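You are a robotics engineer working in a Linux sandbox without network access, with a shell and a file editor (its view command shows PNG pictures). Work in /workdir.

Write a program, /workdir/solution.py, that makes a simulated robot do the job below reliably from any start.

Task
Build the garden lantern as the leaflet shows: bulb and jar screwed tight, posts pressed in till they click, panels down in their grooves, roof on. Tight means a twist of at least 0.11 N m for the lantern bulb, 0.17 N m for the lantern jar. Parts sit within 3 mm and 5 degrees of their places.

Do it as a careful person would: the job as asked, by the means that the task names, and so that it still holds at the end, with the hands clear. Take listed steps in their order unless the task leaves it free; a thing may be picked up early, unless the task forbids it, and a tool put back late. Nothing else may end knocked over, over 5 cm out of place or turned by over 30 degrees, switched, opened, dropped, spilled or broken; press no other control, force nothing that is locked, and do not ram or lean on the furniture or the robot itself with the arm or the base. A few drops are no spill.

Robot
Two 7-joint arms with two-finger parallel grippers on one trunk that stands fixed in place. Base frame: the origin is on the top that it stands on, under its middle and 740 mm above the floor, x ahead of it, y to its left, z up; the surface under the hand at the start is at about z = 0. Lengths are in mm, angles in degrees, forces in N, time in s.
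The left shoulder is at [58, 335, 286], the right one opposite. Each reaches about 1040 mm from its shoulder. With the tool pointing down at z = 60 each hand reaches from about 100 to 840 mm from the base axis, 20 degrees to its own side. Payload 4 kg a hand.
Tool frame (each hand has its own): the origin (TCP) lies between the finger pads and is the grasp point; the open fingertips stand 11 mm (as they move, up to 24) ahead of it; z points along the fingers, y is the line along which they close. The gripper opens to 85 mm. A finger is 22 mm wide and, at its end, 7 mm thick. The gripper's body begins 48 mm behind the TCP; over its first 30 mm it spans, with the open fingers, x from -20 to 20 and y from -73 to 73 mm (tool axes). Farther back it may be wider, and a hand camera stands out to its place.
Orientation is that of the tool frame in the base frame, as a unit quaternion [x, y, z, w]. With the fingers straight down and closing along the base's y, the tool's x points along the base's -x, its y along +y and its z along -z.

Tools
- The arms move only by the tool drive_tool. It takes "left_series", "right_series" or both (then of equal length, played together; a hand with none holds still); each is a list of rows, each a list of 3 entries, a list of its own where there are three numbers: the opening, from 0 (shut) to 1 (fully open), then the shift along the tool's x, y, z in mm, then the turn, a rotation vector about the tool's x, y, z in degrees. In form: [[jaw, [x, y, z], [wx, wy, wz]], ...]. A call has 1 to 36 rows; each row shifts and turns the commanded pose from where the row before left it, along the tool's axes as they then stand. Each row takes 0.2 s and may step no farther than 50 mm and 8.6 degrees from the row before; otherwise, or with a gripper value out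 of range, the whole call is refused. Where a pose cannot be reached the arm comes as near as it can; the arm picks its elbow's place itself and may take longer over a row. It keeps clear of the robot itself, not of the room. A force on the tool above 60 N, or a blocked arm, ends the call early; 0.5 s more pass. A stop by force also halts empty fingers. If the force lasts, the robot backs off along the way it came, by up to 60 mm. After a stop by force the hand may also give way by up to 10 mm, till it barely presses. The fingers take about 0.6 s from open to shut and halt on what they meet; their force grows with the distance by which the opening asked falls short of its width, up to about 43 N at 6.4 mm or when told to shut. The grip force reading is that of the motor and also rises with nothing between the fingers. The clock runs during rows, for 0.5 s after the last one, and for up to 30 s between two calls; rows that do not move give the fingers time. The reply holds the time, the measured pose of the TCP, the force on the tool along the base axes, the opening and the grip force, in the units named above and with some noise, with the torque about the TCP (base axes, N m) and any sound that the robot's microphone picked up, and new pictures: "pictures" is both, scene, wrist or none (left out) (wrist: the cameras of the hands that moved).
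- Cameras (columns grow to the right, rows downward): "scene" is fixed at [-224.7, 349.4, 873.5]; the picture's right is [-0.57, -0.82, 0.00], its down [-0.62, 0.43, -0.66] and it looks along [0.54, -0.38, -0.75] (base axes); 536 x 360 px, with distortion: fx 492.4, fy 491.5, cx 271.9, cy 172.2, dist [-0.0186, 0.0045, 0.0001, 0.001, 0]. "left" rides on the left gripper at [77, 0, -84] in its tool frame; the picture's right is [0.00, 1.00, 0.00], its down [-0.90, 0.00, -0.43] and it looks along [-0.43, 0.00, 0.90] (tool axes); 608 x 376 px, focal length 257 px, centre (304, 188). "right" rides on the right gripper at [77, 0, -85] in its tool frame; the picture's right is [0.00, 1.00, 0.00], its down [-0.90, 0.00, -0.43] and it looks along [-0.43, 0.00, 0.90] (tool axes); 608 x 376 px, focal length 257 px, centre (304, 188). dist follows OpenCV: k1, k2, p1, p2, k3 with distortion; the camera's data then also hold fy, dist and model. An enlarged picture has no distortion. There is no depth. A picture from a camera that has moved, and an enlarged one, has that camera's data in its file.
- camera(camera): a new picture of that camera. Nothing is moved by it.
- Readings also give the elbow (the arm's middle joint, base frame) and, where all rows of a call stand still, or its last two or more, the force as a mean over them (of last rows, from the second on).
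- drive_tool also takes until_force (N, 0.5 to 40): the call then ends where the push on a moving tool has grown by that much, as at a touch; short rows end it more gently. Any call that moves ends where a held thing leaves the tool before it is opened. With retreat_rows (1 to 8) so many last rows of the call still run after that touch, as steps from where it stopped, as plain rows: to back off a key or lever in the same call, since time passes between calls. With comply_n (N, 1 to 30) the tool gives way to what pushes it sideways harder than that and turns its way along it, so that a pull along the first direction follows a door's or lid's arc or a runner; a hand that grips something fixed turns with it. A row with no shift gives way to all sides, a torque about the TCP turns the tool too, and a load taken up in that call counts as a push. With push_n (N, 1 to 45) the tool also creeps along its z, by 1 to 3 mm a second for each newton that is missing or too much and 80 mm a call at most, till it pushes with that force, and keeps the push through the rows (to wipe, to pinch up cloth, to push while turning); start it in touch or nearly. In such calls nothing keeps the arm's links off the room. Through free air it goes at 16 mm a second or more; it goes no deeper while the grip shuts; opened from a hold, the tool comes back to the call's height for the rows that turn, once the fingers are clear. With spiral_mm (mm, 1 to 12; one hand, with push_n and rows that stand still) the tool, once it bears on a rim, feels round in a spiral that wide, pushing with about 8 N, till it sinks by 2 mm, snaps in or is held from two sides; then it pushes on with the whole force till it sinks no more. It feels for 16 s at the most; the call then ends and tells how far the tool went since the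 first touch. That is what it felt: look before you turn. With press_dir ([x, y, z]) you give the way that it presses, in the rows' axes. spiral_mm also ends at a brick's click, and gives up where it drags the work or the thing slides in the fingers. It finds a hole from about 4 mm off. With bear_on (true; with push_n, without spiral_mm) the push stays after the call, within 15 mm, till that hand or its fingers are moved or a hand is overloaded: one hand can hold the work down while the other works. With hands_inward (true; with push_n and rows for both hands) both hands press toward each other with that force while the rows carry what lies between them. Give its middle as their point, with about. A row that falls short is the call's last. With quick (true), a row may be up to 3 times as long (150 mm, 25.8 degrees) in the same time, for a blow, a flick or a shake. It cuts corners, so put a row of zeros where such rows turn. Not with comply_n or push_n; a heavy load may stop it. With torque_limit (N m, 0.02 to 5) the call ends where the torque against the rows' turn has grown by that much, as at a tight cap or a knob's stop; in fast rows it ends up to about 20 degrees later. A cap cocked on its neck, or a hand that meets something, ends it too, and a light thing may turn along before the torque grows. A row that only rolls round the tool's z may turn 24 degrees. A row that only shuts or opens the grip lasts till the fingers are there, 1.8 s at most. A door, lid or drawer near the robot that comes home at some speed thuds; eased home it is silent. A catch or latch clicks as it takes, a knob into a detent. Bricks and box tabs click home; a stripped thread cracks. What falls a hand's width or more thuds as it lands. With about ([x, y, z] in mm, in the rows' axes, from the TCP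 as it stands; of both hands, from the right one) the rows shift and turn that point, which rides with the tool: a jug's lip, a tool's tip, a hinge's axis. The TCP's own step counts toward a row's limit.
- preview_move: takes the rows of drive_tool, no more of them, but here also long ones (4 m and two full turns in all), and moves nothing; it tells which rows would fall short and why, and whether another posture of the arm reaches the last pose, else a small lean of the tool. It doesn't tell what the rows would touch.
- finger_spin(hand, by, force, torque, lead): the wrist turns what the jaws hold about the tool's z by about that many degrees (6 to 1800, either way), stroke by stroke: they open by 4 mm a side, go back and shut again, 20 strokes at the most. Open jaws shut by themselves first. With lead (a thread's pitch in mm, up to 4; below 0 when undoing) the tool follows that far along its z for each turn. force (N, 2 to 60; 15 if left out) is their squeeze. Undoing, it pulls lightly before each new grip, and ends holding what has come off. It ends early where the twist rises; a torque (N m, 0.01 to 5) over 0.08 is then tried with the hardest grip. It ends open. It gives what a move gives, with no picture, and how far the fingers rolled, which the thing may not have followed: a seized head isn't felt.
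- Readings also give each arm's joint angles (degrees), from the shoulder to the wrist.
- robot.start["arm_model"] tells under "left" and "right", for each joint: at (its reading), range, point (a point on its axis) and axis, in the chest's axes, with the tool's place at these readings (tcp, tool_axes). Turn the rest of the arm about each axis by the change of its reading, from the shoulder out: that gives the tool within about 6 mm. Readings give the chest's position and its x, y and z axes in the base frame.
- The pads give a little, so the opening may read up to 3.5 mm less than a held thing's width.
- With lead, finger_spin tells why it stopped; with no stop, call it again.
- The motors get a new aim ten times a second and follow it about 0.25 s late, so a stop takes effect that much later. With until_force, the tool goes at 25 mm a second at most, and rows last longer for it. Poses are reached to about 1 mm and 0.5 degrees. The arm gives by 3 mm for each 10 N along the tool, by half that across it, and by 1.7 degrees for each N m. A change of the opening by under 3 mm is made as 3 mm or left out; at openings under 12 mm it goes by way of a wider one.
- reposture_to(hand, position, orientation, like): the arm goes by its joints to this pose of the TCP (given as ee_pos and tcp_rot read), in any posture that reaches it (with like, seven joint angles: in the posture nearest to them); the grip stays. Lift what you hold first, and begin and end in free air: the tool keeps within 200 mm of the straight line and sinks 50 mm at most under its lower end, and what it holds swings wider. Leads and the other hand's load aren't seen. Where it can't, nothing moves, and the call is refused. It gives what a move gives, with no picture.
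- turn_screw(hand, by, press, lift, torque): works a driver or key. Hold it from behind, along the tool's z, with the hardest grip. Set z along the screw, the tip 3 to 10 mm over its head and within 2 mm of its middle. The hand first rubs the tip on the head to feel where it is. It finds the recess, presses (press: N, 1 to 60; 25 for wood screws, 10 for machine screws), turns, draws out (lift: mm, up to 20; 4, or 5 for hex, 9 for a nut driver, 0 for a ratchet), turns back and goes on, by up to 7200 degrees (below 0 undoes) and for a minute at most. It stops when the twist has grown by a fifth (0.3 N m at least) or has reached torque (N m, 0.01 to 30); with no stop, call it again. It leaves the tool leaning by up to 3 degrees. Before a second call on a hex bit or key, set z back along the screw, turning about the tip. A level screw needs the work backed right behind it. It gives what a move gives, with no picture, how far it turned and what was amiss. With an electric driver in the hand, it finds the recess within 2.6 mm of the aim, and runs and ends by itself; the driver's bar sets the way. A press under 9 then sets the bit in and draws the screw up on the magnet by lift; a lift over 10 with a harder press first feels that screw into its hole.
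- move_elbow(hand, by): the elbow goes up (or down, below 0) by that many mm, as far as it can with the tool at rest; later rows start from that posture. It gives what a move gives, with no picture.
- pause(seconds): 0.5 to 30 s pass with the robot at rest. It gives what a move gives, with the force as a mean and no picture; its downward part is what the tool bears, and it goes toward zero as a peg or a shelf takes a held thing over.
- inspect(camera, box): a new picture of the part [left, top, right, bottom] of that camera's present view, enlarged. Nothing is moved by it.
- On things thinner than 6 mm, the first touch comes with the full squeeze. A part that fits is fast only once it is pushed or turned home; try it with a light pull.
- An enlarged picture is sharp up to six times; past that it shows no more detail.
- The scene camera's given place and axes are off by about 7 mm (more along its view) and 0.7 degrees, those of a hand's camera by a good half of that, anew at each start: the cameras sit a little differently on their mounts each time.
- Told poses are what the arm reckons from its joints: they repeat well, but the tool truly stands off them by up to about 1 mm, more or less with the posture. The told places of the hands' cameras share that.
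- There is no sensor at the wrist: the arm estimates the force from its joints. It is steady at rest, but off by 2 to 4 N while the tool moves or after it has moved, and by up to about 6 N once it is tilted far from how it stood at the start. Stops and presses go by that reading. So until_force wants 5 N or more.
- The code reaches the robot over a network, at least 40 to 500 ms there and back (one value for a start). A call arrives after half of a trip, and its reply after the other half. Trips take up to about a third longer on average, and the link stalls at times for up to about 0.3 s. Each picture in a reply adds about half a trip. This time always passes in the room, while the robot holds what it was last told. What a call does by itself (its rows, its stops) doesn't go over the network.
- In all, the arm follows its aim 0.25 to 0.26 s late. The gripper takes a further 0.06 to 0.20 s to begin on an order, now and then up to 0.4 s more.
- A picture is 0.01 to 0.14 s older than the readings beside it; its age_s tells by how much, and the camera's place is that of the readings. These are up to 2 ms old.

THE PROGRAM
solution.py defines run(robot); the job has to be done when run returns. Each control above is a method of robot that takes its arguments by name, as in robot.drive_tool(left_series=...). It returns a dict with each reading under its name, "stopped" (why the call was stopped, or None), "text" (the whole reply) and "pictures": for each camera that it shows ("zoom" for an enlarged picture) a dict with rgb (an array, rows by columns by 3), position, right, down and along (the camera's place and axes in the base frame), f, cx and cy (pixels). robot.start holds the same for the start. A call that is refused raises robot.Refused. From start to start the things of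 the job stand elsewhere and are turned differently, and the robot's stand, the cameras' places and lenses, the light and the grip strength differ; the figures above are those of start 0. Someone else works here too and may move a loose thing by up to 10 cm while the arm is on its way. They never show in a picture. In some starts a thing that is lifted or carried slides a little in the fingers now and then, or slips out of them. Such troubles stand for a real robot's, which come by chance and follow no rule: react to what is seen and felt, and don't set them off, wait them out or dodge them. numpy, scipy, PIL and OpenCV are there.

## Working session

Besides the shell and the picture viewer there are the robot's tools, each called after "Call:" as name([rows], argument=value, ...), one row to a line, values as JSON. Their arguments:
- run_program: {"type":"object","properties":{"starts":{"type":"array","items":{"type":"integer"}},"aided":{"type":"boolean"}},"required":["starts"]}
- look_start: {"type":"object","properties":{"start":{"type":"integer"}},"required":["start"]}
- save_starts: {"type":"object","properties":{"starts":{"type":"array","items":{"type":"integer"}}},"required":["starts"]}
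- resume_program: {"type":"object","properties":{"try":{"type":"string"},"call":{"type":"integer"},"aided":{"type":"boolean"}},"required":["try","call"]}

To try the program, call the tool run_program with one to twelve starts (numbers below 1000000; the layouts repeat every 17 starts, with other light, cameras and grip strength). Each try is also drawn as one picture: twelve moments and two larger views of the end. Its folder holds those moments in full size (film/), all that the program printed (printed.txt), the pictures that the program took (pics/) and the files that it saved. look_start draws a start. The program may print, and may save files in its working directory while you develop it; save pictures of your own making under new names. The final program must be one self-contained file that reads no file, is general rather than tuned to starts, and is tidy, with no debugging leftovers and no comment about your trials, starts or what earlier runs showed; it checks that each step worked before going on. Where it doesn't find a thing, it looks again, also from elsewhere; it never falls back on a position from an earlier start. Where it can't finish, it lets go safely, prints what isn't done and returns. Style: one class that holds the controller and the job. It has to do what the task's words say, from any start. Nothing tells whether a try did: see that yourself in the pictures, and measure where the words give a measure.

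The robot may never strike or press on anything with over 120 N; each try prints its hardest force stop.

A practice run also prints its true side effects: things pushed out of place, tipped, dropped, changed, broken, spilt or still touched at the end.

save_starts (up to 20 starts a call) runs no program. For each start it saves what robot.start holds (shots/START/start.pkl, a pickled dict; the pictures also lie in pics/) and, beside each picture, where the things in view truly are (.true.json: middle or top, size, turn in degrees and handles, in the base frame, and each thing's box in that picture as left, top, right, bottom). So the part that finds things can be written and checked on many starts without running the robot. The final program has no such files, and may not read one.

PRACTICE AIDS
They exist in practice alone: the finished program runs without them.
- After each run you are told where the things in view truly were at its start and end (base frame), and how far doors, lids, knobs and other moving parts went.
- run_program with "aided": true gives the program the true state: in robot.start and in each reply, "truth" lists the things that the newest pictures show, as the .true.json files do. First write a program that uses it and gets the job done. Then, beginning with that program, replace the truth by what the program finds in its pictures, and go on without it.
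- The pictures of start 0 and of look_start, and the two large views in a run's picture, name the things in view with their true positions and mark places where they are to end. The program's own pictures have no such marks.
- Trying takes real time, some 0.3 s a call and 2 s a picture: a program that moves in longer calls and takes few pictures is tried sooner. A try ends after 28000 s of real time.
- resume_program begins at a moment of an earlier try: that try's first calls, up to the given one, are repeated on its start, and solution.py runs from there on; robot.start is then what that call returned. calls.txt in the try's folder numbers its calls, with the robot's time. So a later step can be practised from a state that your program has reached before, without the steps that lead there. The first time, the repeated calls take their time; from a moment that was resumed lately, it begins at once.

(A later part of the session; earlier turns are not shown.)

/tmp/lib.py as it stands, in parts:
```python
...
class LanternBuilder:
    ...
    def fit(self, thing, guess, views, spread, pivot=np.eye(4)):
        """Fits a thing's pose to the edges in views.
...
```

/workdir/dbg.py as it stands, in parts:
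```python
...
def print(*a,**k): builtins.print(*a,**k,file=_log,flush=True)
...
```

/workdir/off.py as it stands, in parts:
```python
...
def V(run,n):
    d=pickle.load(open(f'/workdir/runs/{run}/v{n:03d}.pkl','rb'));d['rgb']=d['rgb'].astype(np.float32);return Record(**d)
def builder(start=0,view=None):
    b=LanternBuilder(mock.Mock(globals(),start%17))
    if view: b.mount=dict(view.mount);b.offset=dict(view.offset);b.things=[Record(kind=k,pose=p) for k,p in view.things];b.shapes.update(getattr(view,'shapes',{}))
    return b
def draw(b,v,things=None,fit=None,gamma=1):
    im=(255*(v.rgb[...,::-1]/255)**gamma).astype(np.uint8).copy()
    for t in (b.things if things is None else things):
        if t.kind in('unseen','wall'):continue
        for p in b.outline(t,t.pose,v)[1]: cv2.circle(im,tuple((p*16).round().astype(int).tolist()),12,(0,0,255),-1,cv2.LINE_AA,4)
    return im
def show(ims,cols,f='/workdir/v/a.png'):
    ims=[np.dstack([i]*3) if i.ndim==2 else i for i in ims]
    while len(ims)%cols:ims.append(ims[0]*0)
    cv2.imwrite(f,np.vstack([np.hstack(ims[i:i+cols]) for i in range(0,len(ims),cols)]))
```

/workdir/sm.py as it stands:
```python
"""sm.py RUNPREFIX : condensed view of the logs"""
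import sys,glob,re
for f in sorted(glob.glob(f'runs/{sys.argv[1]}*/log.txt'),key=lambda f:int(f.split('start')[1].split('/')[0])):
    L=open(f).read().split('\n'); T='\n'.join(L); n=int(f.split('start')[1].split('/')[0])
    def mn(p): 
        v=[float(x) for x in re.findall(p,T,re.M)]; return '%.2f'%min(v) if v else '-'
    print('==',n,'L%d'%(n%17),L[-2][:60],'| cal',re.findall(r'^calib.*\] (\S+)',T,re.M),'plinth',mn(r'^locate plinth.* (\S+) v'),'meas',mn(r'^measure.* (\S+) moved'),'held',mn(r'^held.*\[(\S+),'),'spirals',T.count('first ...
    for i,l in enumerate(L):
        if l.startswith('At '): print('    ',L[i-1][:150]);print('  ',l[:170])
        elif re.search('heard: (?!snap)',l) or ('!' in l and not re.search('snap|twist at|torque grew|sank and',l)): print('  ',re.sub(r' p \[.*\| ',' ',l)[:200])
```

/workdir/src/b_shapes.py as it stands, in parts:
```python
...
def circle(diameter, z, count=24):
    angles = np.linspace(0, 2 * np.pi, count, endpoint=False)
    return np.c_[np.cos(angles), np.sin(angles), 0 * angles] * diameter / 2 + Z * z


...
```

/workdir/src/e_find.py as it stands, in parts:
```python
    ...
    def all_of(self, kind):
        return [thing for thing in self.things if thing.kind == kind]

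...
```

Call:
run_program(starts=[18,19,21,23,24,25,26,29], aided=true)

```text
start 18: the program ran to its end; ended at 1030 s after 542 calls; force stops 0; side effects: none; picture: runs/018_start18/film.png
truly, at the start (base frame, mm): lantern plinth middle [388.0, -64.0, 40.0], turned 99.0 degrees; pierced panel middle [248.0, 255.0, 65.0], turned -87.0 degrees; pierced panel middle [308.0, 258.0, 65.0], turned -87.0 degrees; pierced panel middle [368.0, 261.0, 65.0], turned -87.0 degrees; pierced panel middle [428.0, 265.0, 65.0], turned -87.0 degrees; lantern roof middle [368.0, -330.0, 45.0], turned 7.0 degrees; lantern bulb middle [298.0, 105.0, 25.0], turned -38.0 degrees; lantern jar middle [319.0, 45.0, 26.0], turned 39.0 degrees; grooved post middle [242.0, -218.0, 77.0], turned -96.0 degrees; grooved post middle [236.0, -272.0, 77.0], turned -96.0 degrees; grooved post middle [230.0, -325.0, 77.0], turned -96.0 degrees; grooved post middle [224.0, -379.0, 77.0], turned -96.0 degrees; lantern leaflet middle [613.0, -74.0, 133.0], turned -89.0 degrees; panel board middle [340.0, 215.0, 16.0], turned -87.0 degrees; post board middle [328.0, -309.0, 14.0], turned -96.0 degrees
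truly, at the end (base frame, mm): lantern plinth middle [388.0, -64.0, 40.0], turned 99.0 degrees; pierced panel middle [381.0, -19.0, 102.0], turned -171.0 degrees; pierced panel middle [344.0, -71.0, 102.0], turned 99.0 degrees; lantern roof middle [389.0, -64.0, 186.0], turned 10.0 degrees; lantern jar middle [388.0, -64.0, 97.0], turned -91.0 degrees; grooved post middle [351.0, -116.0, 95.0], turned 11.0 degrees; grooved post middle [337.0, -27.0, 95.0], turned -79.0 degrees; grooved post middle [425.0, -12.0, 95.0], turned -80.0 degrees; grooved post middle [440.0, -101.0, 95.0], turned -79.0 degrees; post board middle [327.0, -309.0, 14.0], turned -96.0 degrees; panel board middle [340.0, 215.0, 16.0], turned -87.0 degrees

start 19: the program ran to its end; ended at 2232 s after 1034 calls; force stops 0; side effects: none; picture: runs/018_start19/film.png
truly, at the start (base frame, mm): lantern plinth middle [233.0, -8.0, 40.0], turned -141.0 degrees; pierced panel middle [182.0, 261.0, 65.0], turned -92.0 degrees; pierced panel middle [242.0, 259.0, 65.0], turned -92.0 degrees; pierced panel middle [302.0, 257.0, 65.0], turned -92.0 degrees; pierced panel middle [362.0, 255.0, 65.0], turned -92.0 degrees; lantern roof middle [325.0, -190.0, 45.0], turned 85.0 degrees; lantern bulb middle [167.0, 147.0, 24.0], turned -25.0 degrees; lantern jar middle [323.0, 127.0, 35.0], turned -64.0 degrees; grooved post middle [195.0, -209.0, 77.0], turned -90.0 degrees; grooved post middle [195.0, -263.0, 77.0], turned -90.0 degrees; grooved post middle [195.0, -317.0, 77.0], turned -90.0 degrees; grooved post middle [195.0, -371.0, 77.0], turned -90.0 degrees; lantern leaflet middle [560.0, -29.0, 133.0], turned -91.0 degrees; panel board middle [270.0, 213.0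, 16.0], turned -92.0 degrees; post board middle [290.0, -290.0, 14.0], turned -90.0 degrees
truly, at the end (base frame, mm): lantern plinth middle [233.0, -8.0, 40.0], turned -141.0 degrees; pierced panel middle [262.0, -43.0, 102.0], turned 39.0 degrees; pierced panel middle [268.0, 21.0, 102.0], turned 129.0 degrees; pierced panel middle [205.0, 27.0, 102.0], turned -141.0 degrees; lantern roof middle [232.0, -8.0, 186.0], turned 129.0 degrees; lantern jar middle [233.0, -8.0, 97.0], turned 11.0 degrees; grooved post middle [226.0, -71.0, 95.0], turned -52.0 degrees; grooved post middle [170.0, -1.0, 95.0], turned -141.0 degrees; grooved post middle [240.0, 55.0, 95.0], turned -141.0 degrees; grooved post middle [296.0, -15.0, 95.0], turned -140.0 degrees; post board middle [290.0, -290.0, 14.0], turned -90.0 degrees

start 21: the program ran to its end; ended at 1678 s after 850 calls; force stops 0; side effects: none; picture: runs/018_start21/film.png
truly, at the start (base frame, mm): lantern plinth middle [298.0, 92.0, 40.0], turned -120.0 degrees; pierced panel middle [228.0, 373.0, 65.0], turned -83.0 degrees; pierced panel middle [287.0, 381.0, 65.0], turned -83.0 degrees; pierced panel middle [347.0, 389.0, 65.0], turned -83.0 degrees; pierced panel middle [406.0, 397.0, 65.0], turned -83.0 degrees; lantern roof middle [375.0, -140.0, 45.0], turned 48.0 degrees; lantern bulb middle [474.0, 226.0, 15.0], turned -38.0 degrees; lantern jar middle [371.0, 276.0, 57.0], turned -83.0 degrees; grooved post middle [239.0, -126.0, 77.0], turned -94.0 degrees; grooved post middle [236.0, -180.0, 77.0], turned -94.0 degrees; grooved post middle [232.0, -234.0, 77.0], turned -94.0 degrees; grooved post middle [229.0, -288.0, 77.0], turned -94.0 degrees; panel board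 middle [323.0, 340.0, 16.0], turned -83.0 degrees; lantern leaflet middle [608.0, 51.0, 133.0], turned -88.0 degrees; post board middle [329.0, -213.0, 14.0], turned -94.0 degrees
truly, at the end (base frame, mm): lantern plinth middle [298.0, 93.0, 40.0], turned -121.0 degrees; pierced panel middle [228.0, 373.0, 65.0], turned -83.0 degrees; pierced panel middle [321.0, 131.0, 102.0], turned 149.0 degrees; pierced panel middle [259.0, 115.0, 102.0], turned -121.0 degrees; pierced panel middle [274.0, 54.0, 102.0], turned 149.0 degrees; lantern roof middle [375.0, -140.0, 45.0], turned 48.0 degrees; lantern jar middle [298.0, 93.0, 97.0], turned 28.0 degrees; grooved post middle [236.0, 77.0, 95.0], turned -30.0 degrees; grooved post middle [282.0, 154.0, 95.0], turned -120.0 degrees; grooved post middle [359.0, 108.0, 95.0], turned 61.0 degrees; grooved post middle [313.0, 31.0, 95.0], turned -121.0 degrees; panel board middle [323.0, 340.0, 16.0], turned -83.0 degrees; post board middle [329.0, -213.0, 14.0], turned -94.0 degrees

start 23: the program ran to its end; ended at 703 s after 346 calls; force stops 0; side effects: none; picture: runs/018_start23/film.png
truly, at the start (base frame, mm): lantern plinth middle [292.0, 51.0, 40.0], turned -46.0 degrees; pierced panel middle [248.0, 375.0, 65.0], turned -88.0 degrees; pierced panel middle [308.0, 378.0, 65.0], turned -88.0 degrees; pierced panel middle [368.0, 380.0, 65.0], turned -88.0 degrees; pierced panel middle [428.0, 383.0, 65.0], turned -88.0 degrees; lantern roof middle [357.0, -303.0, 44.0], turned 68.0 degrees; lantern bulb middle [284.0, 289.0, 25.0], turned -118.0 degrees; lantern jar middle [410.0, 258.0, 35.0], turned -161.0 degrees; grooved post middle [208.0, -113.0, 77.0], turned -86.0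 degrees; grooved post middle [212.0, -167.0, 77.0], turned -86.0 degrees; grooved post middle [215.0, -221.0, 77.0], turned -86.0 degrees; grooved post middle [219.0, -275.0, 77.0], turned -86.0 degrees; panel board middle [340.0, 334.0, 16.0], turned -88.0 degrees; lantern leaflet middle [603.0, 28.0, 133.0], turned -91.0 degrees; post board middle [308.0, -188.0, 14.0], turned -86.0 degrees
truly, at the end (base frame, mm): lantern plinth middle [292.0, 51.0, 40.0], turned -46.0 degrees; pierced panel middle [248.0, 375.0, 65.0], turned -88.0 degrees; pierced panel middle [308.0, 378.0, 65.0], turned -88.0 degrees; pierced panel middle [368.0, 380.0, 65.0], turned -88.0 degrees; pierced panel middle [428.0, 383.0, 65.0], turned -88.0 degrees; lantern roof middle [357.0, -303.0, 44.0], turned 68.0 degrees; lantern bulb middle [284.0, 289.0, 25.0], turned -118.0 degrees; lantern jar middle [410.0, 258.0, 35.0], turned -161.0 degrees; grooved post middle [208.0, -113.0, 77.0], turned -86.0 degrees; grooved post middle [212.0, -167.0, 77.0], turned -86.0 degrees; grooved post middle [215.0, -221.0, 77.0], turned -86.0 degrees; grooved post middle [219.0, -275.0, 77.0], turned -86.0 degrees; panel board middle [340.0, 334.0, 16.0], turned -88.0 degrees

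start 24: the program ran to its end; ended at 1141 s after 582 calls; force stops 0; side effects: none; picture: runs/018_start24/film.png
truly, at the start (base frame, mm): lantern plinth middle [270.0, -40.0, 40.0], turned 32.0 degrees; pierced panel middle [242.0, 248.0, 65.0], turned -92.0 degrees; pierced panel middle [302.0, 245.0, 65.0], turned -92.0 degrees; pierced panel middle [362.0, 243.0, 65.0], turned -92.0 degrees; pierced panel middle [422.0, 240.0, 65.0], turned -92.0 degrees; lantern roof middle [364.0, -378.0, 45.0], turned -25.0 degrees; lantern jar middle [202.0, 126.0, 35.0], turned 1.0 degrees; grooved post middle [208.0, -240.0, 77.0], turned -77.0 degrees; grooved post middle [221.0, -292.0, 77.0], turned -77.0 degrees; grooved post middle [234.0, -345.0, 77.0], turned -77.0 degrees; grooved post middle [246.0, -397.0, 77.0], turned -77.0 degrees; lantern leaflet middle [606.0, -40.0, 133.0], turned -89.0 degrees; panel board middle [330.0, 199.0, 16.0], turned -92.0 degrees; post board middle [320.0, -297.0, 14.0], turned -77.0 degrees
truly, at the end (base frame, mm): lantern plinth middle [270.0, -40.0, 40.0], turned 32.0 degrees; pierced panel middle [308.0, -16.0, 102.0], turned 121.0 degrees; pierced panel middle [246.0, -2.0, 102.0], turned -148.0 degrees; pierced panel middle [231.0, -64.0, 102.0], turned 122.0 degrees; pierced panel middle [293.0, -78.0, 102.0], turned -148.0 degrees; lantern roof middle [270.0, -41.0, 186.0], turned 32.0 degrees; lantern jar middle [270.0, -40.0, 97.0], turned 4.0 degrees; grooved post middle [255.0, -102.0, 95.0], turned -60.0 degrees; grooved post middle [208.0, -25.0, 95.0], turned -148.0 degrees; grooved post middle [284.0, 22.0, 95.0], turned -149.0 degrees; grooved post middle [332.0, -55.0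, 95.0], turned -59.0 degrees; post board middle [320.0, -296.0, 14.0], turned -77.0 degrees; panel board middle [330.0, 199.0, 16.0], turned -92.0 degrees

start 25: the program ran to its end; ended at 1063 s after 545 calls; force stops 0; side effects: none; picture: runs/018_start25/film.png
truly, at the start (base frame, mm): lantern plinth middle [283.0, 5.0, 40.0], turned 118.0 degrees; pierced panel middle [248.0, 292.0, 65.0], turned -87.0 degrees; pierced panel middle [308.0, 296.0, 65.0], turned -87.0 degrees; pierced panel middle [368.0, 299.0, 65.0], turned -87.0 degrees; pierced panel middle [428.0, 302.0, 65.0], turned -87.0 degrees; lantern roof middle [365.0, -203.0, 45.0], turned -109.0 degrees; lantern bulb middle [490.0, 122.0, 15.0], turned -51.0 degrees; lantern jar middle [375.0, 170.0, 35.0], turned -19.0 degrees; grooved post middle [219.0, -143.0, 77.0], turned -90.0 degrees; grooved post middle [219.0, -197.0, 77.0], turned -90.0 degrees; grooved post middle [219.0, -251.0, 77.0], turned -90.0 degrees; grooved post middle [220.0, -305.0, 77.0], turned -90.0 degrees; panel board middle [341.0, 253.0, 16.0], turned -87.0 degrees; lantern leaflet middle [616.0, 63.0, 133.0], turned -89.0 degrees; post board middle [314.0, -224.0, 14.0], turned -90.0 degrees
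truly, at the end (base frame, mm): lantern plinth middle [283.0, 5.0, 40.0], turned 118.0 degrees; pierced panel middle [305.0, -35.0, 102.0], turned 28.0 degrees; pierced panel middle [261.0, 45.0, 102.0], turned -152.0 degrees; pierced panel middle [243.0, -16.0, 102.0], turned 118.0 degrees; lantern roof middle [283.0, 4.0, 186.0], turned -62.0 degrees; lantern jar middle [283.0, 5.0, 97.0], turned 55.0 degrees; grooved post middle [222.0, 23.0, 95.0], turned -151.0 degrees; grooved post middle [301.0, 66.0, 95.0], turned 28.0 degrees; grooved post middle [344.0, -13.0, 95.0], turned -62.0 degrees; grooved post middle [265.0, -56.0, 95.0], turned -61.0 degrees; panel board middle [341.0, 253.0, 16.0], turned -87.0 degrees; post board middle [314.0, -224.0, 14.0], turned -90.0 degrees

start 26: the program ran to its end; ended at 756 s after 393 calls; force stops 0; side effects: none; picture: runs/018_start26/film.png
truly, at the start (base frame, mm): lantern plinth middle [301.0, 24.0, 40.0], turned -13.0 degrees; pierced panel middle [200.0, 355.0, 65.0], turned -90.0 degrees; pierced panel middle [260.0, 355.0, 65.0], turned -90.0 degrees; pierced panel middle [320.0, 355.0, 65.0], turned -90.0 degrees; pierced panel middle [380.0, 355.0, 65.0], turned -90.0 degrees; lantern roof middle [300.0, -254.0, 45.0], turned -13.0 degrees; lantern bulb middle [215.0, 275.0, 24.0], turned 100.0 degrees; lantern jar middle [213.0, 129.0, 26.0], turned -96.0 degrees; grooved post middle [175.0, -141.0, 77.0], turned -87.0 degrees; grooved post middle [178.0, -195.0, 77.0], turned -87.0 degrees; grooved post middle [181.0, -249.0, 77.0], turned -87.0 degrees; grooved post middle [184.0, -303.0, 77.0], turned -87.0 degrees; lantern leaflet middle [557.0, -55.0, 133.0],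 turned -87.0 degrees; panel board middle [290.0, 310.0, 16.0], turned -90.0 degrees; post board middle [275.0, -217.0, 14.0], turned -87.0 degrees
truly, at the end (base frame, mm): lantern plinth middle [301.0, 24.0, 40.0], turned -13.0 degrees; pierced panel middle [200.0, 355.0, 65.0], turned -90.0 degrees; pierced panel middle [260.0, 355.0, 65.0], turned -90.0 degrees; pierced panel middle [320.0, 355.0, 65.0], turned -90.0 degrees; pierced panel middle [380.0, 355.0, 65.0], turned -90.0 degrees; lantern roof middle [300.0, -254.0, 45.0], turned -13.0 degrees; lantern bulb middle [215.0, 275.0, 24.0], turned 100.0 degrees; lantern jar middle [213.0, 129.0, 26.0], turned -96.0 degrees; grooved post middle [175.0, -141.0, 77.0], turned -87.0 degrees; grooved post middle [178.0, -195.0, 77.0], turned -87.0 degrees; grooved post middle [181.0, -249.0, 77.0], turned -87.0 degrees; grooved post middle [184.0, -303.0, 77.0], turned -87.0 degrees; panel board middle [290.0, 310.0, 16.0], turned -90.0 degrees; post board middle [275.0, -217.0, 14.0], turned -87.0 degrees

start 29: the program ran to its end; ended at 1167 s after 615 calls; force stops 0; side effects: none; picture: runs/018_start29/film.png
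truly, at the start (base frame, mm): lantern plinth middle [284.0, -48.0, 40.0], turned -60.0 degrees; pierced panel middle [254.0, 262.0, 65.0], turned -93.0 degrees; pierced panel middle [314.0, 258.0, 65.0], turned -93.0 degrees; pierced panel middle [374.0, 255.0, 65.0], turned -93.0 degrees; pierced panel middle [433.0, 252.0, 65.0], turned -93.0 degrees; lantern roof middle [316.0, -394.0, 45.0], turned 122.0 degrees; lantern bulb middle [100.0, 14.0, 16.0], turned -145.0 degrees; lantern jar middle [451.0, 148.0, 35.0], turned 154.0 degrees; grooved post middle [257.0, -203.0, 77.0], turned -111.0 degrees; grooved post middle [238.0, -253.0, 77.0], turned -111.0 degrees; grooved post middle [218.0, -304.0, 77.0], turned -111.0 degrees; grooved post middle [199.0, -354.0, 77.0], turned -111.0 degrees; lantern leaflet middle [617.0, -37.0, 133.0], turned -89.0 degrees; panel board middle [341.0, 212.0, 16.0], turned -93.0 degrees; post board middle [317.0, -313.0, 14.0], turned -111.0 degrees
truly, at the end (base frame, mm): lantern plinth middle [283.0, -48.0, 40.0], turned -60.0 degrees; pierced panel middle [261.0, -9.0, 102.0], turned -150.0 degrees; pierced panel middle [306.0, -87.0, 102.0], turned -150.0 degrees; lantern roof middle [284.0, -49.0, 186.0], turned -150.0 degrees; lantern jar middle [283.0, -48.0, 97.0], turned -1.0 degrees; grooved post middle [267.0, -110.0, 95.0], turned -60.0 degrees; grooved post middle [222.0, -32.0, 95.0], turned -151.0 degrees; grooved post middle [300.0, 13.0, 95.0], turned -150.0 degrees; post board middle [317.0, -313.0, 14.0], turned -111.0 degrees; panel board middle [341.0, 212.0, 16.0], turned -93.0 degrees
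```

```bash
cd /workdir; python sm.py 018 | cut -c1-190 | awk '/^==/{n=0} n++<9'
```

```text
== 18 L1 The lantern is built. | cal ['0.127', '0.102'] plinth 0.67 meas 0.57 held 0.52 spirals 0 press 0.2 0.8 0.4 0.5 0.4 0.3 -0.5 -0.7 -0.5 -0.4 0.0
== 19 L2 The lantern is built. | cal ['0.212', '0.143'] plinth 0.56 meas 0.72 held 0.65 spirals 0 press -0.6 0.3 -0.1 -0.3 -0.2 -0.4 -0.7 -0.7 -0.6 -0.8 -0.6
     measure bulb [166.8 148.1  24.5] z[23.8 52.1  1. ] x-119.5 0.74 moved [0.8 2.6] v 20
   At 143 s: the left hand finds no way to where it should go.
     measure bulb [166.5 148.2  24.3] z[23.8 52.1  0.8] x-112.1 0.75 moved [1.2 2.8] v 33
   At 256 s: the left hand finds no way to where it should go.
     measure panel [181.3 261.   65.3] z[ 0.1 -0.1 57.3] x88.5 0.95 moved [1.6 0.7] v 116
   At 1054 s: the left hand finds no way to where it should go.
     measure panel [181.1 261.2  65. ] z[-0.1  0.1 57.3] x88.5 0.96 moved [1.9 0.5] v 140
   At 1272 s: the left hand finds no way to where it should go.
== 21 L4 Not done: panel, panel, roof. | cal ['0.176', '0.109'] plinth 0.55 meas 0.09 held 0.55 spirals 0 press -0.3 0.4 -0.6 -0.7 -0.1 -0.6 -0.6 -0.7
     locate plinth [298.3  91.7  -0.1] z[ 0.   0.  57.3] x-120.2 0.88 v 69
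   At 591 s: the right hand finds no way to where it should go.
     measure panel [227.8 373.4  66.2] z[ 0.1 -0.4 57.3] x97.7 0.9 moved [1.2 0.1] v 89
   At 737 s: the left hand finds no way to where it should go.
     measure panel [228.1 373.1  65. ] z[ 0.  -0.3 57.3] x97.6 0.95 moved [0.6 0.1] v 113
   At 897 s: the left hand finds no way to where it should go.
     lowered [  0.4   2.4 110. ] 1020.3
   At 1022 s: the panel does not go in.
== 23 L6 Not done: bulb, jar, post, post, post, post, panel, panel, p | cal ['0.279', '0.095'] plinth 0.86 meas 0.51 held - spirals 0 press 
     measure bulb [284.3 289.4  25.1] z[ 51.5 -25.1  -0.1] x61.8 0.59 moved [ 3.4 13.4] v 20
   At 128 s: the left hand finds no way to where it should go.
     measure bulb [284.4 289.1  24. ] z[ 51.5 -24.3   6.5] x133.1 0.51 moved [2.3 8.5] v 33
   At 238 s: the left hand finds no way to where it should go.
     measure bulb [285.1 288.8  24.2] z[ 51.9 -24.3   0.2] x69.0 0.74 moved [ 1.8 10. ] v 46
   At 326 s: the right hand finds no way to where it should go.
     measure bulb [284.5 289.2  24.2] z[ 51.2 -24.9   6.2] x127.4 0.53 moved [1.9 7.2] v 59
   At 414 s: the left hand finds no way to where it should go.
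== 24 L7 The lantern is built. | cal ['0.181', '0.126'] plinth 0.71 meas 0.60 held 0.62 spirals 0 press 0.8 1.7 1.0 1.1 0.9 1.4 -0.9 -1.0 -0.9 -1.0 0.8
== 25 L8 The lantern is built. | cal ['0.132', '0.121'] plinth 0.73 meas 0.67 held 0.59 spirals 0 press -1.3 -0.6 -1.3 -1.2 -1.1 -1.2 0.9 0.7 0.8 0.9 -1.8
== 26 L9 Not done: bulb, jar, post, post, post, post, panel, panel, p | cal ['0.136', '0.102'] plinth 0.89 meas 0.63 held - spirals 0 press 
     measure bulb [215.7 275.4  24. ] z[56.3 10.4  1.6] x-169.1 0.67 moved [1.7 2.1] v 20
   At 150 s: the left hand finds no way to where it should go.
     measure bulb [216.  275.2  24.5] z[56.4 10.1  0.9] x-160.5 0.67 moved [0.2 5.1] v 33
   At 254 s: the left hand finds no way to where it should go.
     measure bulb [216.  275.5  24. ] z[56.4  9.9  0.5] x-166.4 0.66 moved [0.6 3.6] v 46
   At 359 s: the right hand finds no way to where it should go.
     measure bulb [215.9 275.4  24.5] z[56.4 10.1  0.8] x-167.6 0.69 moved [1.2 1.6] v 59
   At 454 s: the left hand finds no way to where it should go.
== 29 L12 The lantern is built. | cal ['0.209', '0.105'] plinth 0.61 meas 0.54 held 0.45 spirals 1 press -0.2 0.8 0.2 -0.0 0.2 -0.0 -0.7 -0.6 -0.9 -0.6 -0.1
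     measure bulb [100.1  13.4  15. ] z[ 32.5 -47.2   0.7] x132.2 0.67 moved [2.4 6.7] v 20
   At 109 s: the left hand finds no way to where it should go.
     locate plinth [284.1 -48.7  -0. ] z[-0.   0.  57.3] x30.3 0.95 v 73
   At 623 s: the right hand finds no way to where it should go.
```

```bash
cd /workdir && grep -v "^   [a-z]" runs/018_start21/log.txt | awk '/At 897/{p=1} p' | sed 's/ T \[.*| / /; s/plinth off.*//' | grep -v "^locate\|^find pl"| cut -c1-150 | head -44; python - <<'E'
from off import *
ims=[]
for r in ('018_start23','018_start26','018_start19','018_start29'):
    v=V(r,21);b=builder(5,v);ims.append(draw(b,v,b.all_of('bulb')+b.all_of('racks')+b.all_of('mast')+b.all_of('jar')))
show(ims,2)
E
```

```text
At 897 s: the left hand finds no way to where it should go.
measure panel [346.3 389.5  66.3] z[ 0.5 -0.3 57.3] x97.9 0.92 moved [1.3 0.5] v 126
measure panel [346.7 388.7  66.3] z[-0.1 -0.3 57.3] x97.7 0.95 moved [0.8 0.6] v 128
pick left cost 0 short 0.9 width 2.8 [ -64.3   41.2  -79.   127.5 -129.2  -56.6   36.6] 980.3
held panel change [ 0.6 -0.1 -2.5] [ 0.1 -0.1  0.1] [0.92, 0.92] v 130
   TRUE off [ -1.4  -0.1 121. ] tilt 0 
lowered [ -0.9  -0.5 110.8] 1001.7
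lowered [  0.4   2.4 110. ] 1020.3
At 1022 s: the panel does not go in.
held panel change [-0.1 -0.1 -3. ] [ 0.   1.3 -0. ] [0.82, 0.81] v 142
   TRUE off [ -0.1  -1.  115. ] tilt 1 
lowered [  0.5   0.2 119.3] 1081.5
lowered [-0.9  0.1  5. ] 1098.7
At 1103 s: the panel does not go in.
held panel change [ 0.1 -0.1 -6.9] [0.  0.2 0.1] [0.86, 0.86] v 147
   TRUE off [ -0.1   0.  122. ] tilt 0 
lowered [-0.3  1.9  0.4] 1134.7
pressed panel -0.7 [-1.4  2.4  9.1] clicks 0 1148.7
DONE panel 1150.5
measure panel [228.  373.1  65.1] z[ 0.1 -0.  57.3] x97.6 0.9 moved [1.2 0.2] v 154
At 1173 s: the left hand finds no way to where it should go.
measure panel [406.2 396.5  60.9] z[-0.1  0.1 57.3] x97.8 0.93 moved [1.2 0.5] v 167
measure panel [406.4 395.7  60.9] z[-0.2  0.  57.3] x97.7 0.96 moved [0.8 0.1] v 169
pick left cost 0 short 1.0 width 2.8 [ -57.5   44.7  -72.9  118.4 -127.7  -58.7   39.5] 1246.0
held panel change [ 0.  -0.1  2. ] [0.1 0.4 0.1] [0.86, 0.86] v 171
   TRUE off [  0.1   0.  116. ] tilt 0 
lowered [  0.2   0.3 115. ] 1268.5
lowered [ -1.1   0.4 114.3] 1287.0
At 1289 s: the panel does not go in.
held panel change [ 0.  -0.1 -3.9] [0.  0.7 0.1] [0.88, 0.88] v 183
   TRUE off [ -0.4   0.7 121. ] tilt 0 
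lowered [-1.   0.7 -1.6] 1356.6
At 1360 s: the plinth is not where it was.
measure panel [ 248.9 -589.8   65.3] z[ 0.9  0.4 57.3] x175.6 0.09 moved [2.4 3.2] v 200
At 1454 s: the panel is not where it was.
measure panel [227.9 373.5  64.5] z[ 0.2 -0.6 57.3] x97.6 0.92 moved [0.9 0.3] v 213
At 1546 s: the left hand finds no way to where it should go.
At 1614 s: the left hand finds no way to where it should go.
measure panel [228.1 373.4  65.1] z[-0.  -0.6 57.3] x97.7 0.95 moved [0.6 0.2] v 237
At 1672 s: the left hand finds no way to where it should go.
Not done: panel, panel, roof.
```

View /workdir/v/a.png

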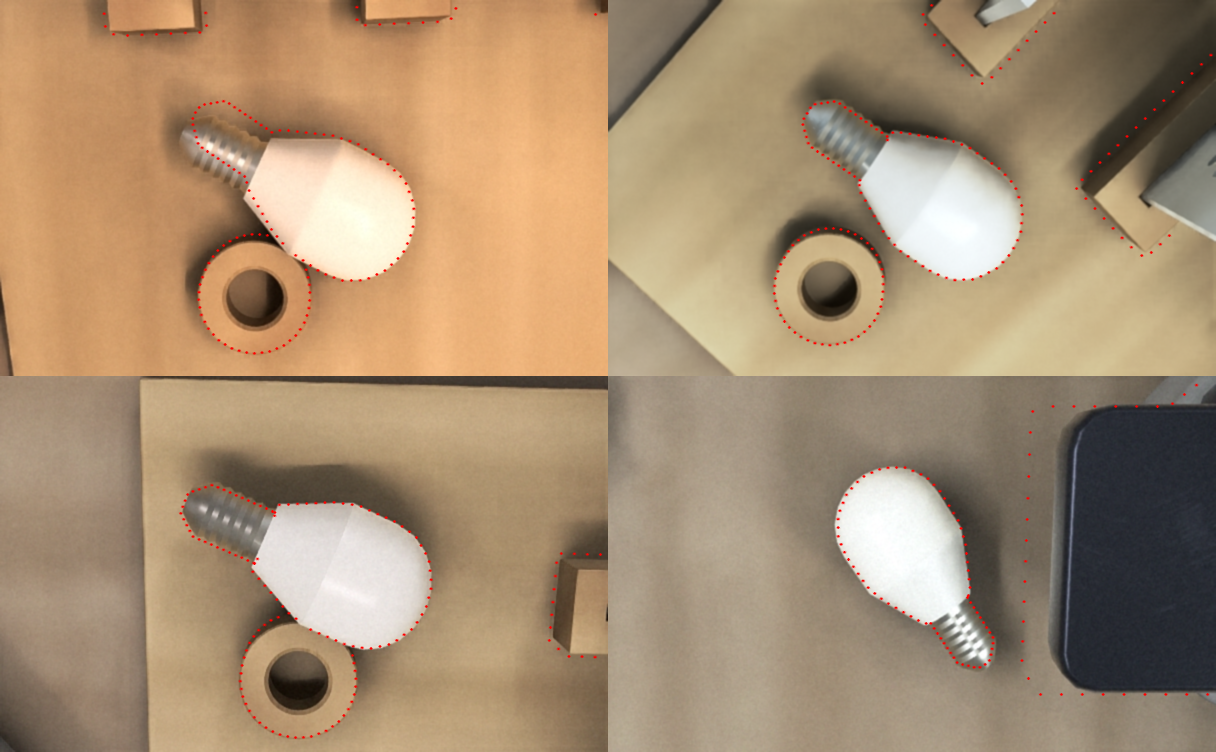

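```bash
cd /workdir && awk '$2>1262 && $2<1290' runs/018_start21/calls.txt | tr '\n' ';'; grep "^locate" runs/018_start21/log.txt | awk '{printf "%s@%s ", $(NF-2), $NF}'; cat > t3.py <<'E'
from off import *
import re,sys
def overlay(b,fit,vs):
    ims=[]
    for v in vs:
        im=v.rgb[...,::-1].astype(np.uint8).copy()
        for e in fit.seen:
            if e.view is v:
                for p,w in zip(e.pixels,e.weights): cv2.circle(im,tuple((p*16).round().astype(int).tolist()),18,(0,255,0) if w>.5 else (0,0,255),-1,cv2.LINE_AA,4)
        ims.append(im)
    return ims
if __name__=='__main__':
  ims=[]
  for r in ('018_start21','018_start19'):
    s,n=min((float(s),int(n)) for s,n in re.findall(r'^locate.* (\S+) v (\d+)',open(f'runs/{r}/log.txt').read(),re.M))
    vs=[V(r,n),V(r,n+1)];b=builder(5,vs[0]);t=b.all_of('plinth')[0];f=b.fit(t,t.pose,vs,[3,3,.3,.1,.1,3]);print(s,n,f.score);ims+=overlay(b,f,vs)
  show(ims,2)
E
python t3.py
```

```text
635 1262.7 s drive_tool;636 1264.3 s drive_tool;637 1265.5 s drive_tool;638 1266.8 s drive_tool;639 1266.9 s camera;640 1268.5 s drive_tool;641 1285.7 s drive_tool;642 1287.0 s drive_tool;643 1288.6 s drive_tool;644 1289.8 s drive_tool;0.94@19 0.92@25 0.89@28 0.86@30 0.91@32 0.91@36 0.89@39 0.9@41 0.95@43 0.94@47 0.92@50 0.88@52 0.92@54 0.92@58 0.91@61 0.87@63 0.87@65 0.88@69 0.88@70 0.85@73 0.8@75 0.83@77 0.84@81 0.81@84 0.81@86 0.82@88 0.83@101 0.78@105 0.7@108 0.67@110 0.79@112 0.79@125 0.74@129 0.73@132 0.84@141 0.57@144 0.77@146 0.55@149 0.62@151 0.82@153 0.79@166 0.73@170 0.56@173 0.86@182 0.59@185 0.55@187 0.78@199 0.75@212 0.76@225 0.75@236 0.55 149 0.5513710564627192
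0.56 183 0.5562632625048911
```

View /workdir/v/a.png

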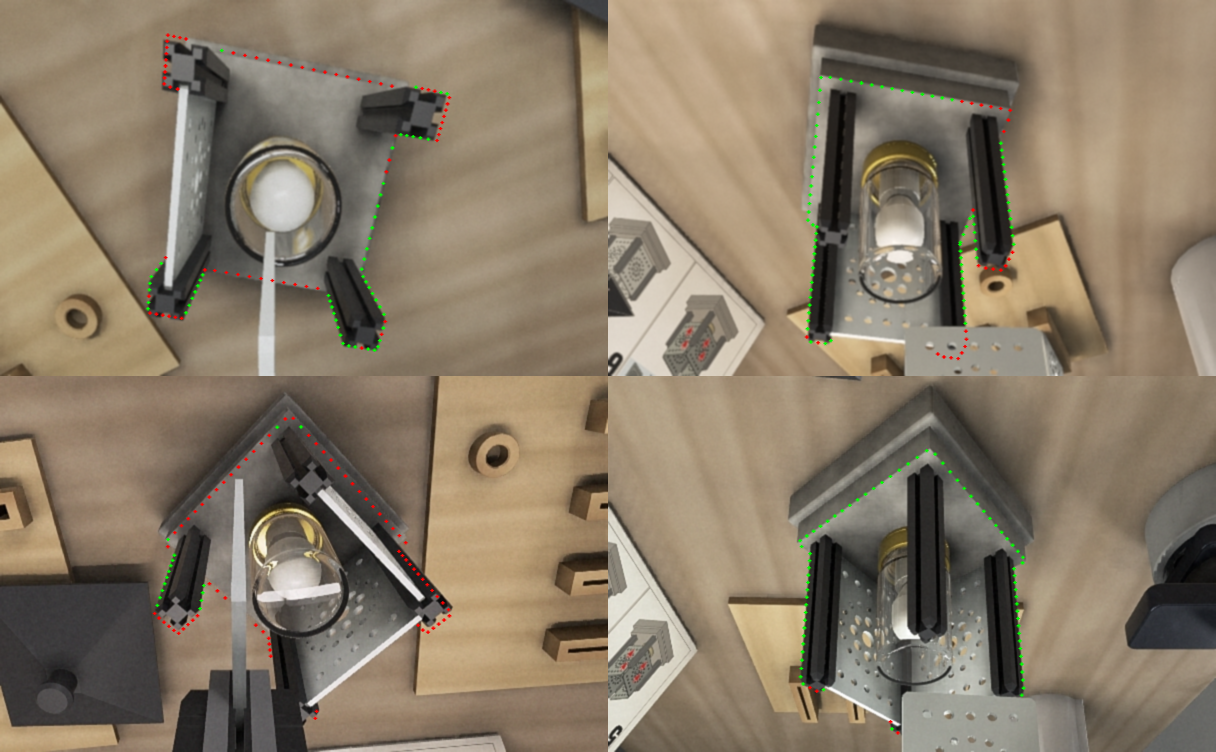

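```bash
cd /workdir && wc -l src/*.py dbg.py sm.py off.py mock.py mockjob.py && cat build.sh && cat src/a_head.py src/b_shapes.py
```

```text
   74 src/a_head.py
  129 src/b_shapes.py
  298 src/c_arm.py
  196 src/d_vision.py
  123 src/e_find.py
  144 src/f_look.py
  125 src/g_grasp.py
  187 src/h_job.py
    4 src/z_run.py
   39 dbg.py
   10 sm.py
   22 off.py
   39 mock.py
   25 mockjob.py
 1415 total
#!/bin/bash
# usage: build.sh tail.py  -> solution.py with debugging lines kept
cd /workdir; cat src/[a-y]_*.py "$@" > solution.py; python -m py_compile solution.py
"""Builds the garden lantern with two arms. Lengths in mm, angles in degrees, poses as 4 x 4 matrices."""
from contextlib import suppress
from types import SimpleNamespace as Record

import cv2
import numpy as np
from scipy import ndimage
from scipy.optimize import least_squares
from scipy.spatial import ConvexHull
from scipy.spatial.transform import Rotation

HANDS = ("left", "right")
OTHER = {"left": "right", "right": "left"}
SIDE = {"left": 1, "right": -1}
X, Y, Z = np.eye(3)
FULL_OPEN = 85.0


def shift(x=0.0, y=0.0, z=0.0):
    pose = np.eye(4)
    pose[:3, 3] = x, y, z
    return pose


def turn(axis, degrees):
    pose = np.eye(4)
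    pose[:3, :3] = Rotation.from_rotvec(np.multiply(axis, degrees), degrees=True).as_matrix()
    return pose


def unit(v):
    return v / np.maximum(np.linalg.norm(v, axis=-1, keepdims=True), 1e-9)


def frame(origin, z, x):
    """The pose at origin with this z axis and its x axis as near to x as can be."""
    pose = shift(*origin)
    pose[:3, 2] = unit(np.asarray(z, float))
    pose[:3, 1] = unit(np.cross(pose[:3, 2], x))
    pose[:3, 0] = np.cross(pose[:3, 1], pose[:3, 2])
    return pose


def inverse(pose):
    return np.linalg.inv(pose)


def apply(pose, points):
    return np.asarray(points, float) @ pose[:3, :3].T + pose[:3, 3]


def rotvec(pose):
    return Rotation.from_matrix(pose[..., :3, :3]).as_rotvec(degrees=True)


def gap(a, b):
    """Distance and angle between two poses."""
    return np.linalg.norm(a[:3, 3] - b[:3, 3]), np.linalg.norm(rotvec(inverse(a) @ b))


def between(a, b, step, angle):
    """Evenly spaced poses on the straight way from a (left out) to b."""
    far, turned = gap(a, b)
    count = int(max(1, np.ceil(far / step), np.ceil(turned / angle)))
    spin = rotvec(inverse(a) @ b)
    return [shift(*(b[:3, 3] - a[:3, 3]) * s) @ a @ turn(spin, s) for s in np.arange(1, count + 1) / count]


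def grid(*axes):
    return np.stack(np.meshgrid(*axes, indexing="ij"), -1).reshape(-1, len(axes)).astype(float)


DOWN = turn(Y, 180)
CAMERA = frame([77, 0, -85], Z, Y) @ turn(X, -25.5)  # a hand's camera in its tool frame, as designed

# How the colour changes outward across a thing's edge; ANY stands for any change.
DARK, WHITE, COLOURLESS, ANY = (1 / 3, 1 / 3, 1 / 3), (0, 0, -1), (0.8, 0, -1), (0, 0, 0)


def solid(points, tone=ANY):
    """A convex piece of a thing. One without a tone is not looked for in pictures."""
    points = np.asarray(points, float)
    low, high = points.min(0), points.max(0)
    planes = np.vstack([ConvexHull(points).equations, np.c_[np.eye(3), -high], np.c_[-np.eye(3), low]])
    return Record(points=points, planes=np.unique(planes.round(4), axis=0), low=low, high=high, tone=tone)


def square(side, z):
    return np.array([[1, 1, 0], [-1, 1, 0], [-1, -1, 0], [1, -1, 0]]) * side / 2 + Z * z


def circle(diameter, z, count=24):
    angles = np.linspace(0, 2 * np.pi, count, endpoint=False)
    return np.c_[np.cos(angles), np.sin(angles), 0 * angles] * diameter / 2 + Z * z


def stack(section, *levels, tone=ANY):
    """A convex piece through squares or circles given as (size, z)."""
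    return solid(np.vstack([section(*level) for level in levels]), tone)


def shape(*solids, marks=(), balls=()):
    """A thing: convex pieces, further outlines on it as (polygon, tone), and balls that cover it."""
    points = np.vstack([piece.points for piece in solids])
    return Record(solids=solids, marks=marks, balls=np.array(balls, float), points=points,
                  low=points.min(0), high=points.max(0))


BOARD_TOP, DECK, COLLAR_TOP, SOCKET_TOP = 9.0, 46.0, 58.5, 78.5
HOLES = square(90, DECK)
PANEL_FACE = [(x * a, y, z * b) for a, b in ((40.6, 53.5), (38.3, 56)) for x, y, z in grid([-1, 1], [-1.5, 1.5], [-1, 1])]

# Parts have their origin in their middle and z upward as they stand in the lantern; the rest stand on their origin.
SHAPES = {
    "plinth": shape(stack(square, (132, 0), (132, 27), tone=None), stack(square, (120, 27), (120, DECK), tone=None),
                    stack(circle, (52, DECK), (52, COLLAR_TOP), tone=None),
                    stack(circle, (27, DECK), (27, SOCKET_TOP), tone=None),
                    marks=[(square(120, DECK), ANY), (circle(26.6, SOCKET_TOP), WHITE)]
                    + [(square(10.4, 0) + hole, DARK) for hole in HOLES]),
    "bulb": shape(stack(circle, (16.6, -11), (28, 0.7), (31.3, 6.6), (31.3, 16.5), (29, 22), (22.2, 26.9), (12.3, 30),
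                        (2, 31.2), tone=COLOURLESS),
                  stack(circle, (5.1, -31.5), (12.8, -27), (12.8, -11)),
                  balls=[[0, 0, 15, 16], [0, 0, 3, 16], [0, 0, -14, 8], [0, 0, -24, 7]]),
    "jar": shape(stack(circle, (43.5, -32.5), (50.4, -25.8), (50.4, 44.3), (48.6, 46.4), (44.4, 47.3)),
                 stack(circle, (41.7, -47.3), (43.5, -44.3), (43.5, -32.5)), balls=grid([0], [0], [-27, -9, 9, 27], [29])),
    "post": shape(stack(square, (16, -48.5), (16, 63.5), (13, 66.5), tone=DARK),
                  stack(square, (10, -66.5), (10, -48.5), tone=DARK),
                  balls=grid([0], [0], np.linspace(-57, 57, 9), [12])),
    "panel": shape(solid(PANEL_FACE), balls=grid([-35, -12, 12, 35], [0], [-50, -25, 0, 25, 50], [8])),
    "roof": shape(stack(square, (136, -24.7), (136, -21.7), (20, 9), tone=DARK),
                  stack(square, (112.5, -35.7), (112.5, -24.7), tone=DARK),
                  stack(circle, (20, 9), (20, 31.7), tone=DARK), stack(circle, (27.5, 31.7), (27.5, 35.7), tone=DARK),
                  balls=grid([-55, -18, 18, 55], [-55, -18, 18, 55], [-22], [18])),
    "board": shape(solid(grid([-140, 140], [-110, 110], [0, BOARD_TOP]))),
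    "racks": shape(*[solid(grid([x - 11, x + 11], [-5, 95], [BOARD_TOP, 31])) for x in (-90, -30, 30, 90)],
                   solid(np.vstack([circle(29, BOARD_TOP), circle(29, 25)]) - [70, 70, 0])),
    "stands": shape(*[solid(grid([-108, -82], [y - 13, y + 13], [BOARD_TOP, 28])) for y in (-81, -27, 27, 81)]),
    "leaflet": shape(solid([(x, y, z) for x, z in ((-96.5, 0), (54, 265), (96.5, 0)) for y in (-210, 210)], WHITE)),
    "mast": shape(stack(circle, (88, 0), (88, 85)), solid(grid([-125, 78], [-27, 27], [75, 105])),
                  solid(np.vstack([circle(60, 100), circle(60, 900) - 170 * X]))),
    "foot": shape(stack(circle, (100, 0), (100, 100))),
    "unseen": shape(solid(grid([100, 800], [-700, 700], [0, 150])), solid(grid([560, 800], [-700, 700], [0, 270]))),
    "wall": shape(solid(grid([125, 300], [-1500, 1500], [0, 2000])), solid(grid([-1500, 300], [680, 900], [0, 2000]))),
}

LYING = turn(Y, -90)  # the thing's x points up
FLAT = turn(X, 90)  # the thing's y points up


def resting(cue, cut, height, band, spread, posture=np.eye(4), turns=360):
    """A way for a thing to rest: the cue that shows it, the height at which its section is looked for, the height of
    its origin, the width of free space round it, how exact a find is, and the turn after which it looks the same."""
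    return Record(cue=cue, cut=cut, pose=shift(z=height) @ posture, band=band, spread=spread, turns=turns)


RESTS = {
    "plinth": [resting("foreign", 44, 0, 14, [4, 4, 1, 0.2, 0.2, 3], turns=90)],
    "leaflet": [resting("foreign", 4, 0, 20, [8, 8, 1, 0.2, 0.2, 1.5])],
    "board": [resting("board", 8, 0, 16, [5, 5, 0.5, 0.1, 0.1, 2], turns=180)],
    "roof": [resting("dark", 19, 44.5, 12, [4, 4, 2, 4, 4, 3], turns=90)],
    "post": [resting("dark", 134, 76.5, 10, [3, 3, 1, 0.7, 0.7, 15], turns=90),
             resting("dark", 12, 12, 8, [5, 3, 5, 3, 3, 5], LYING)],
    "panel": [resting("pale", 119, 65, 8, [4, 2, 1, 0.7, 0.7, 3], turns=180),
              resting("pale", 7, 7, 10, [4, 5, 4, 3, 3, 3], FLAT, 180)],
    "bulb": [resting("white", 20, 20, 8, [5, 3, 4, 8, 8, 0.01], LYING)],
    "jar": [resting("glass", 30, 30, 10, [5, 3, 4, 5, 2, 0.01], LYING),
            resting("glass", 97, 52, 10, [3, 3, 5, 1, 1, 0.01], turns=1)],
}

# How a part is held. From its top: its width there, how far the fingertips reach down it, and the step between rolls.
# Lying: its width, how far the fingertips pass its middle, the places along it, and the leans round its axis.
GRIPS = {
    "bulb": Record(width=31.2, depth=32, roll=30, across=31.2, past=11, along=(8, 3), leans=(0, 10, -10, 20, -20)),
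    "jar": Record(width=51.6, depth=28, roll=30, across=51.6, past=17, along=(0, -12, 12), leans=(0, 12, -12, 24, -24)),
    "post": Record(width=16, depth=30, roll=90, across=16, past=5.5, along=(0, -20, 15), leans=(0,)),
    "panel": Record(width=3, depth=20, roll=180, across=81.2, past=1, along=(0, -20), leans=(0,)),
    "roof": Record(width=27.5, depth=19, roll=30),
}
COUNTS = {"roof": 1, "post": 4, "panel": 4, "bulb": 1, "jar": 1}
SLOTS = {"racks": ("panel", [shift(x, 45, 65) @ turn(Z, 90) for x in (-90, -30, 30, 90)]),
         "stands": ("post", [shift(-95, y, 76.5) for y in (-81, -27, 27, 81)])}


# How a part goes in. Heights above its seat: where it is measured, where it meets the lantern, where it comes to rest.
# Then the step between turns that look alike, the twist that tightens it (N m) and the push on its top (N).
FITTINGS = {
    "bulb": Record(hover=35, entry=19, rest=6, step=45, twist=0.25, push=6),
    "jar": Record(hover=90, entry=10, rest=4, step=45, twist=0.35, push=6),
    "post": Record(hover=55, entry=18, rest=3, step=90, twist=None, push=45),
    "panel": Record(hover=135, entry=115, rest=0, step=180, twist=None, push=10),
    "roof": Record(hover=35, entry=11, rest=0, step=90, twist=None, push=12),
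}

# The leaflet's order, with each part's seat on the plinth.
STEPS = ([("bulb", shift(z=91)), ("jar", shift(z=96.5))] + [("post", shift(*hole + 48.5 * Z)) for hole in HOLES]
         + [("panel", turn(Z, yaw) @ shift(0, 45, 102)) for yaw in range(0, 360, 90)] + [("roof", shift(z=185.7))])


def lantern(count):
    """The plinth's shape with the parts of so many steps on it; of those, the dark ones show well."""
    pieces = [solid(apply(seat, piece.points), DARK if piece.tone == DARK else None)
              for kind, seat in STEPS[:count] for piece in SHAPES[kind].solids]
    return shape(*SHAPES["plinth"].solids, *pieces, marks=SHAPES["plinth"].marks)
```

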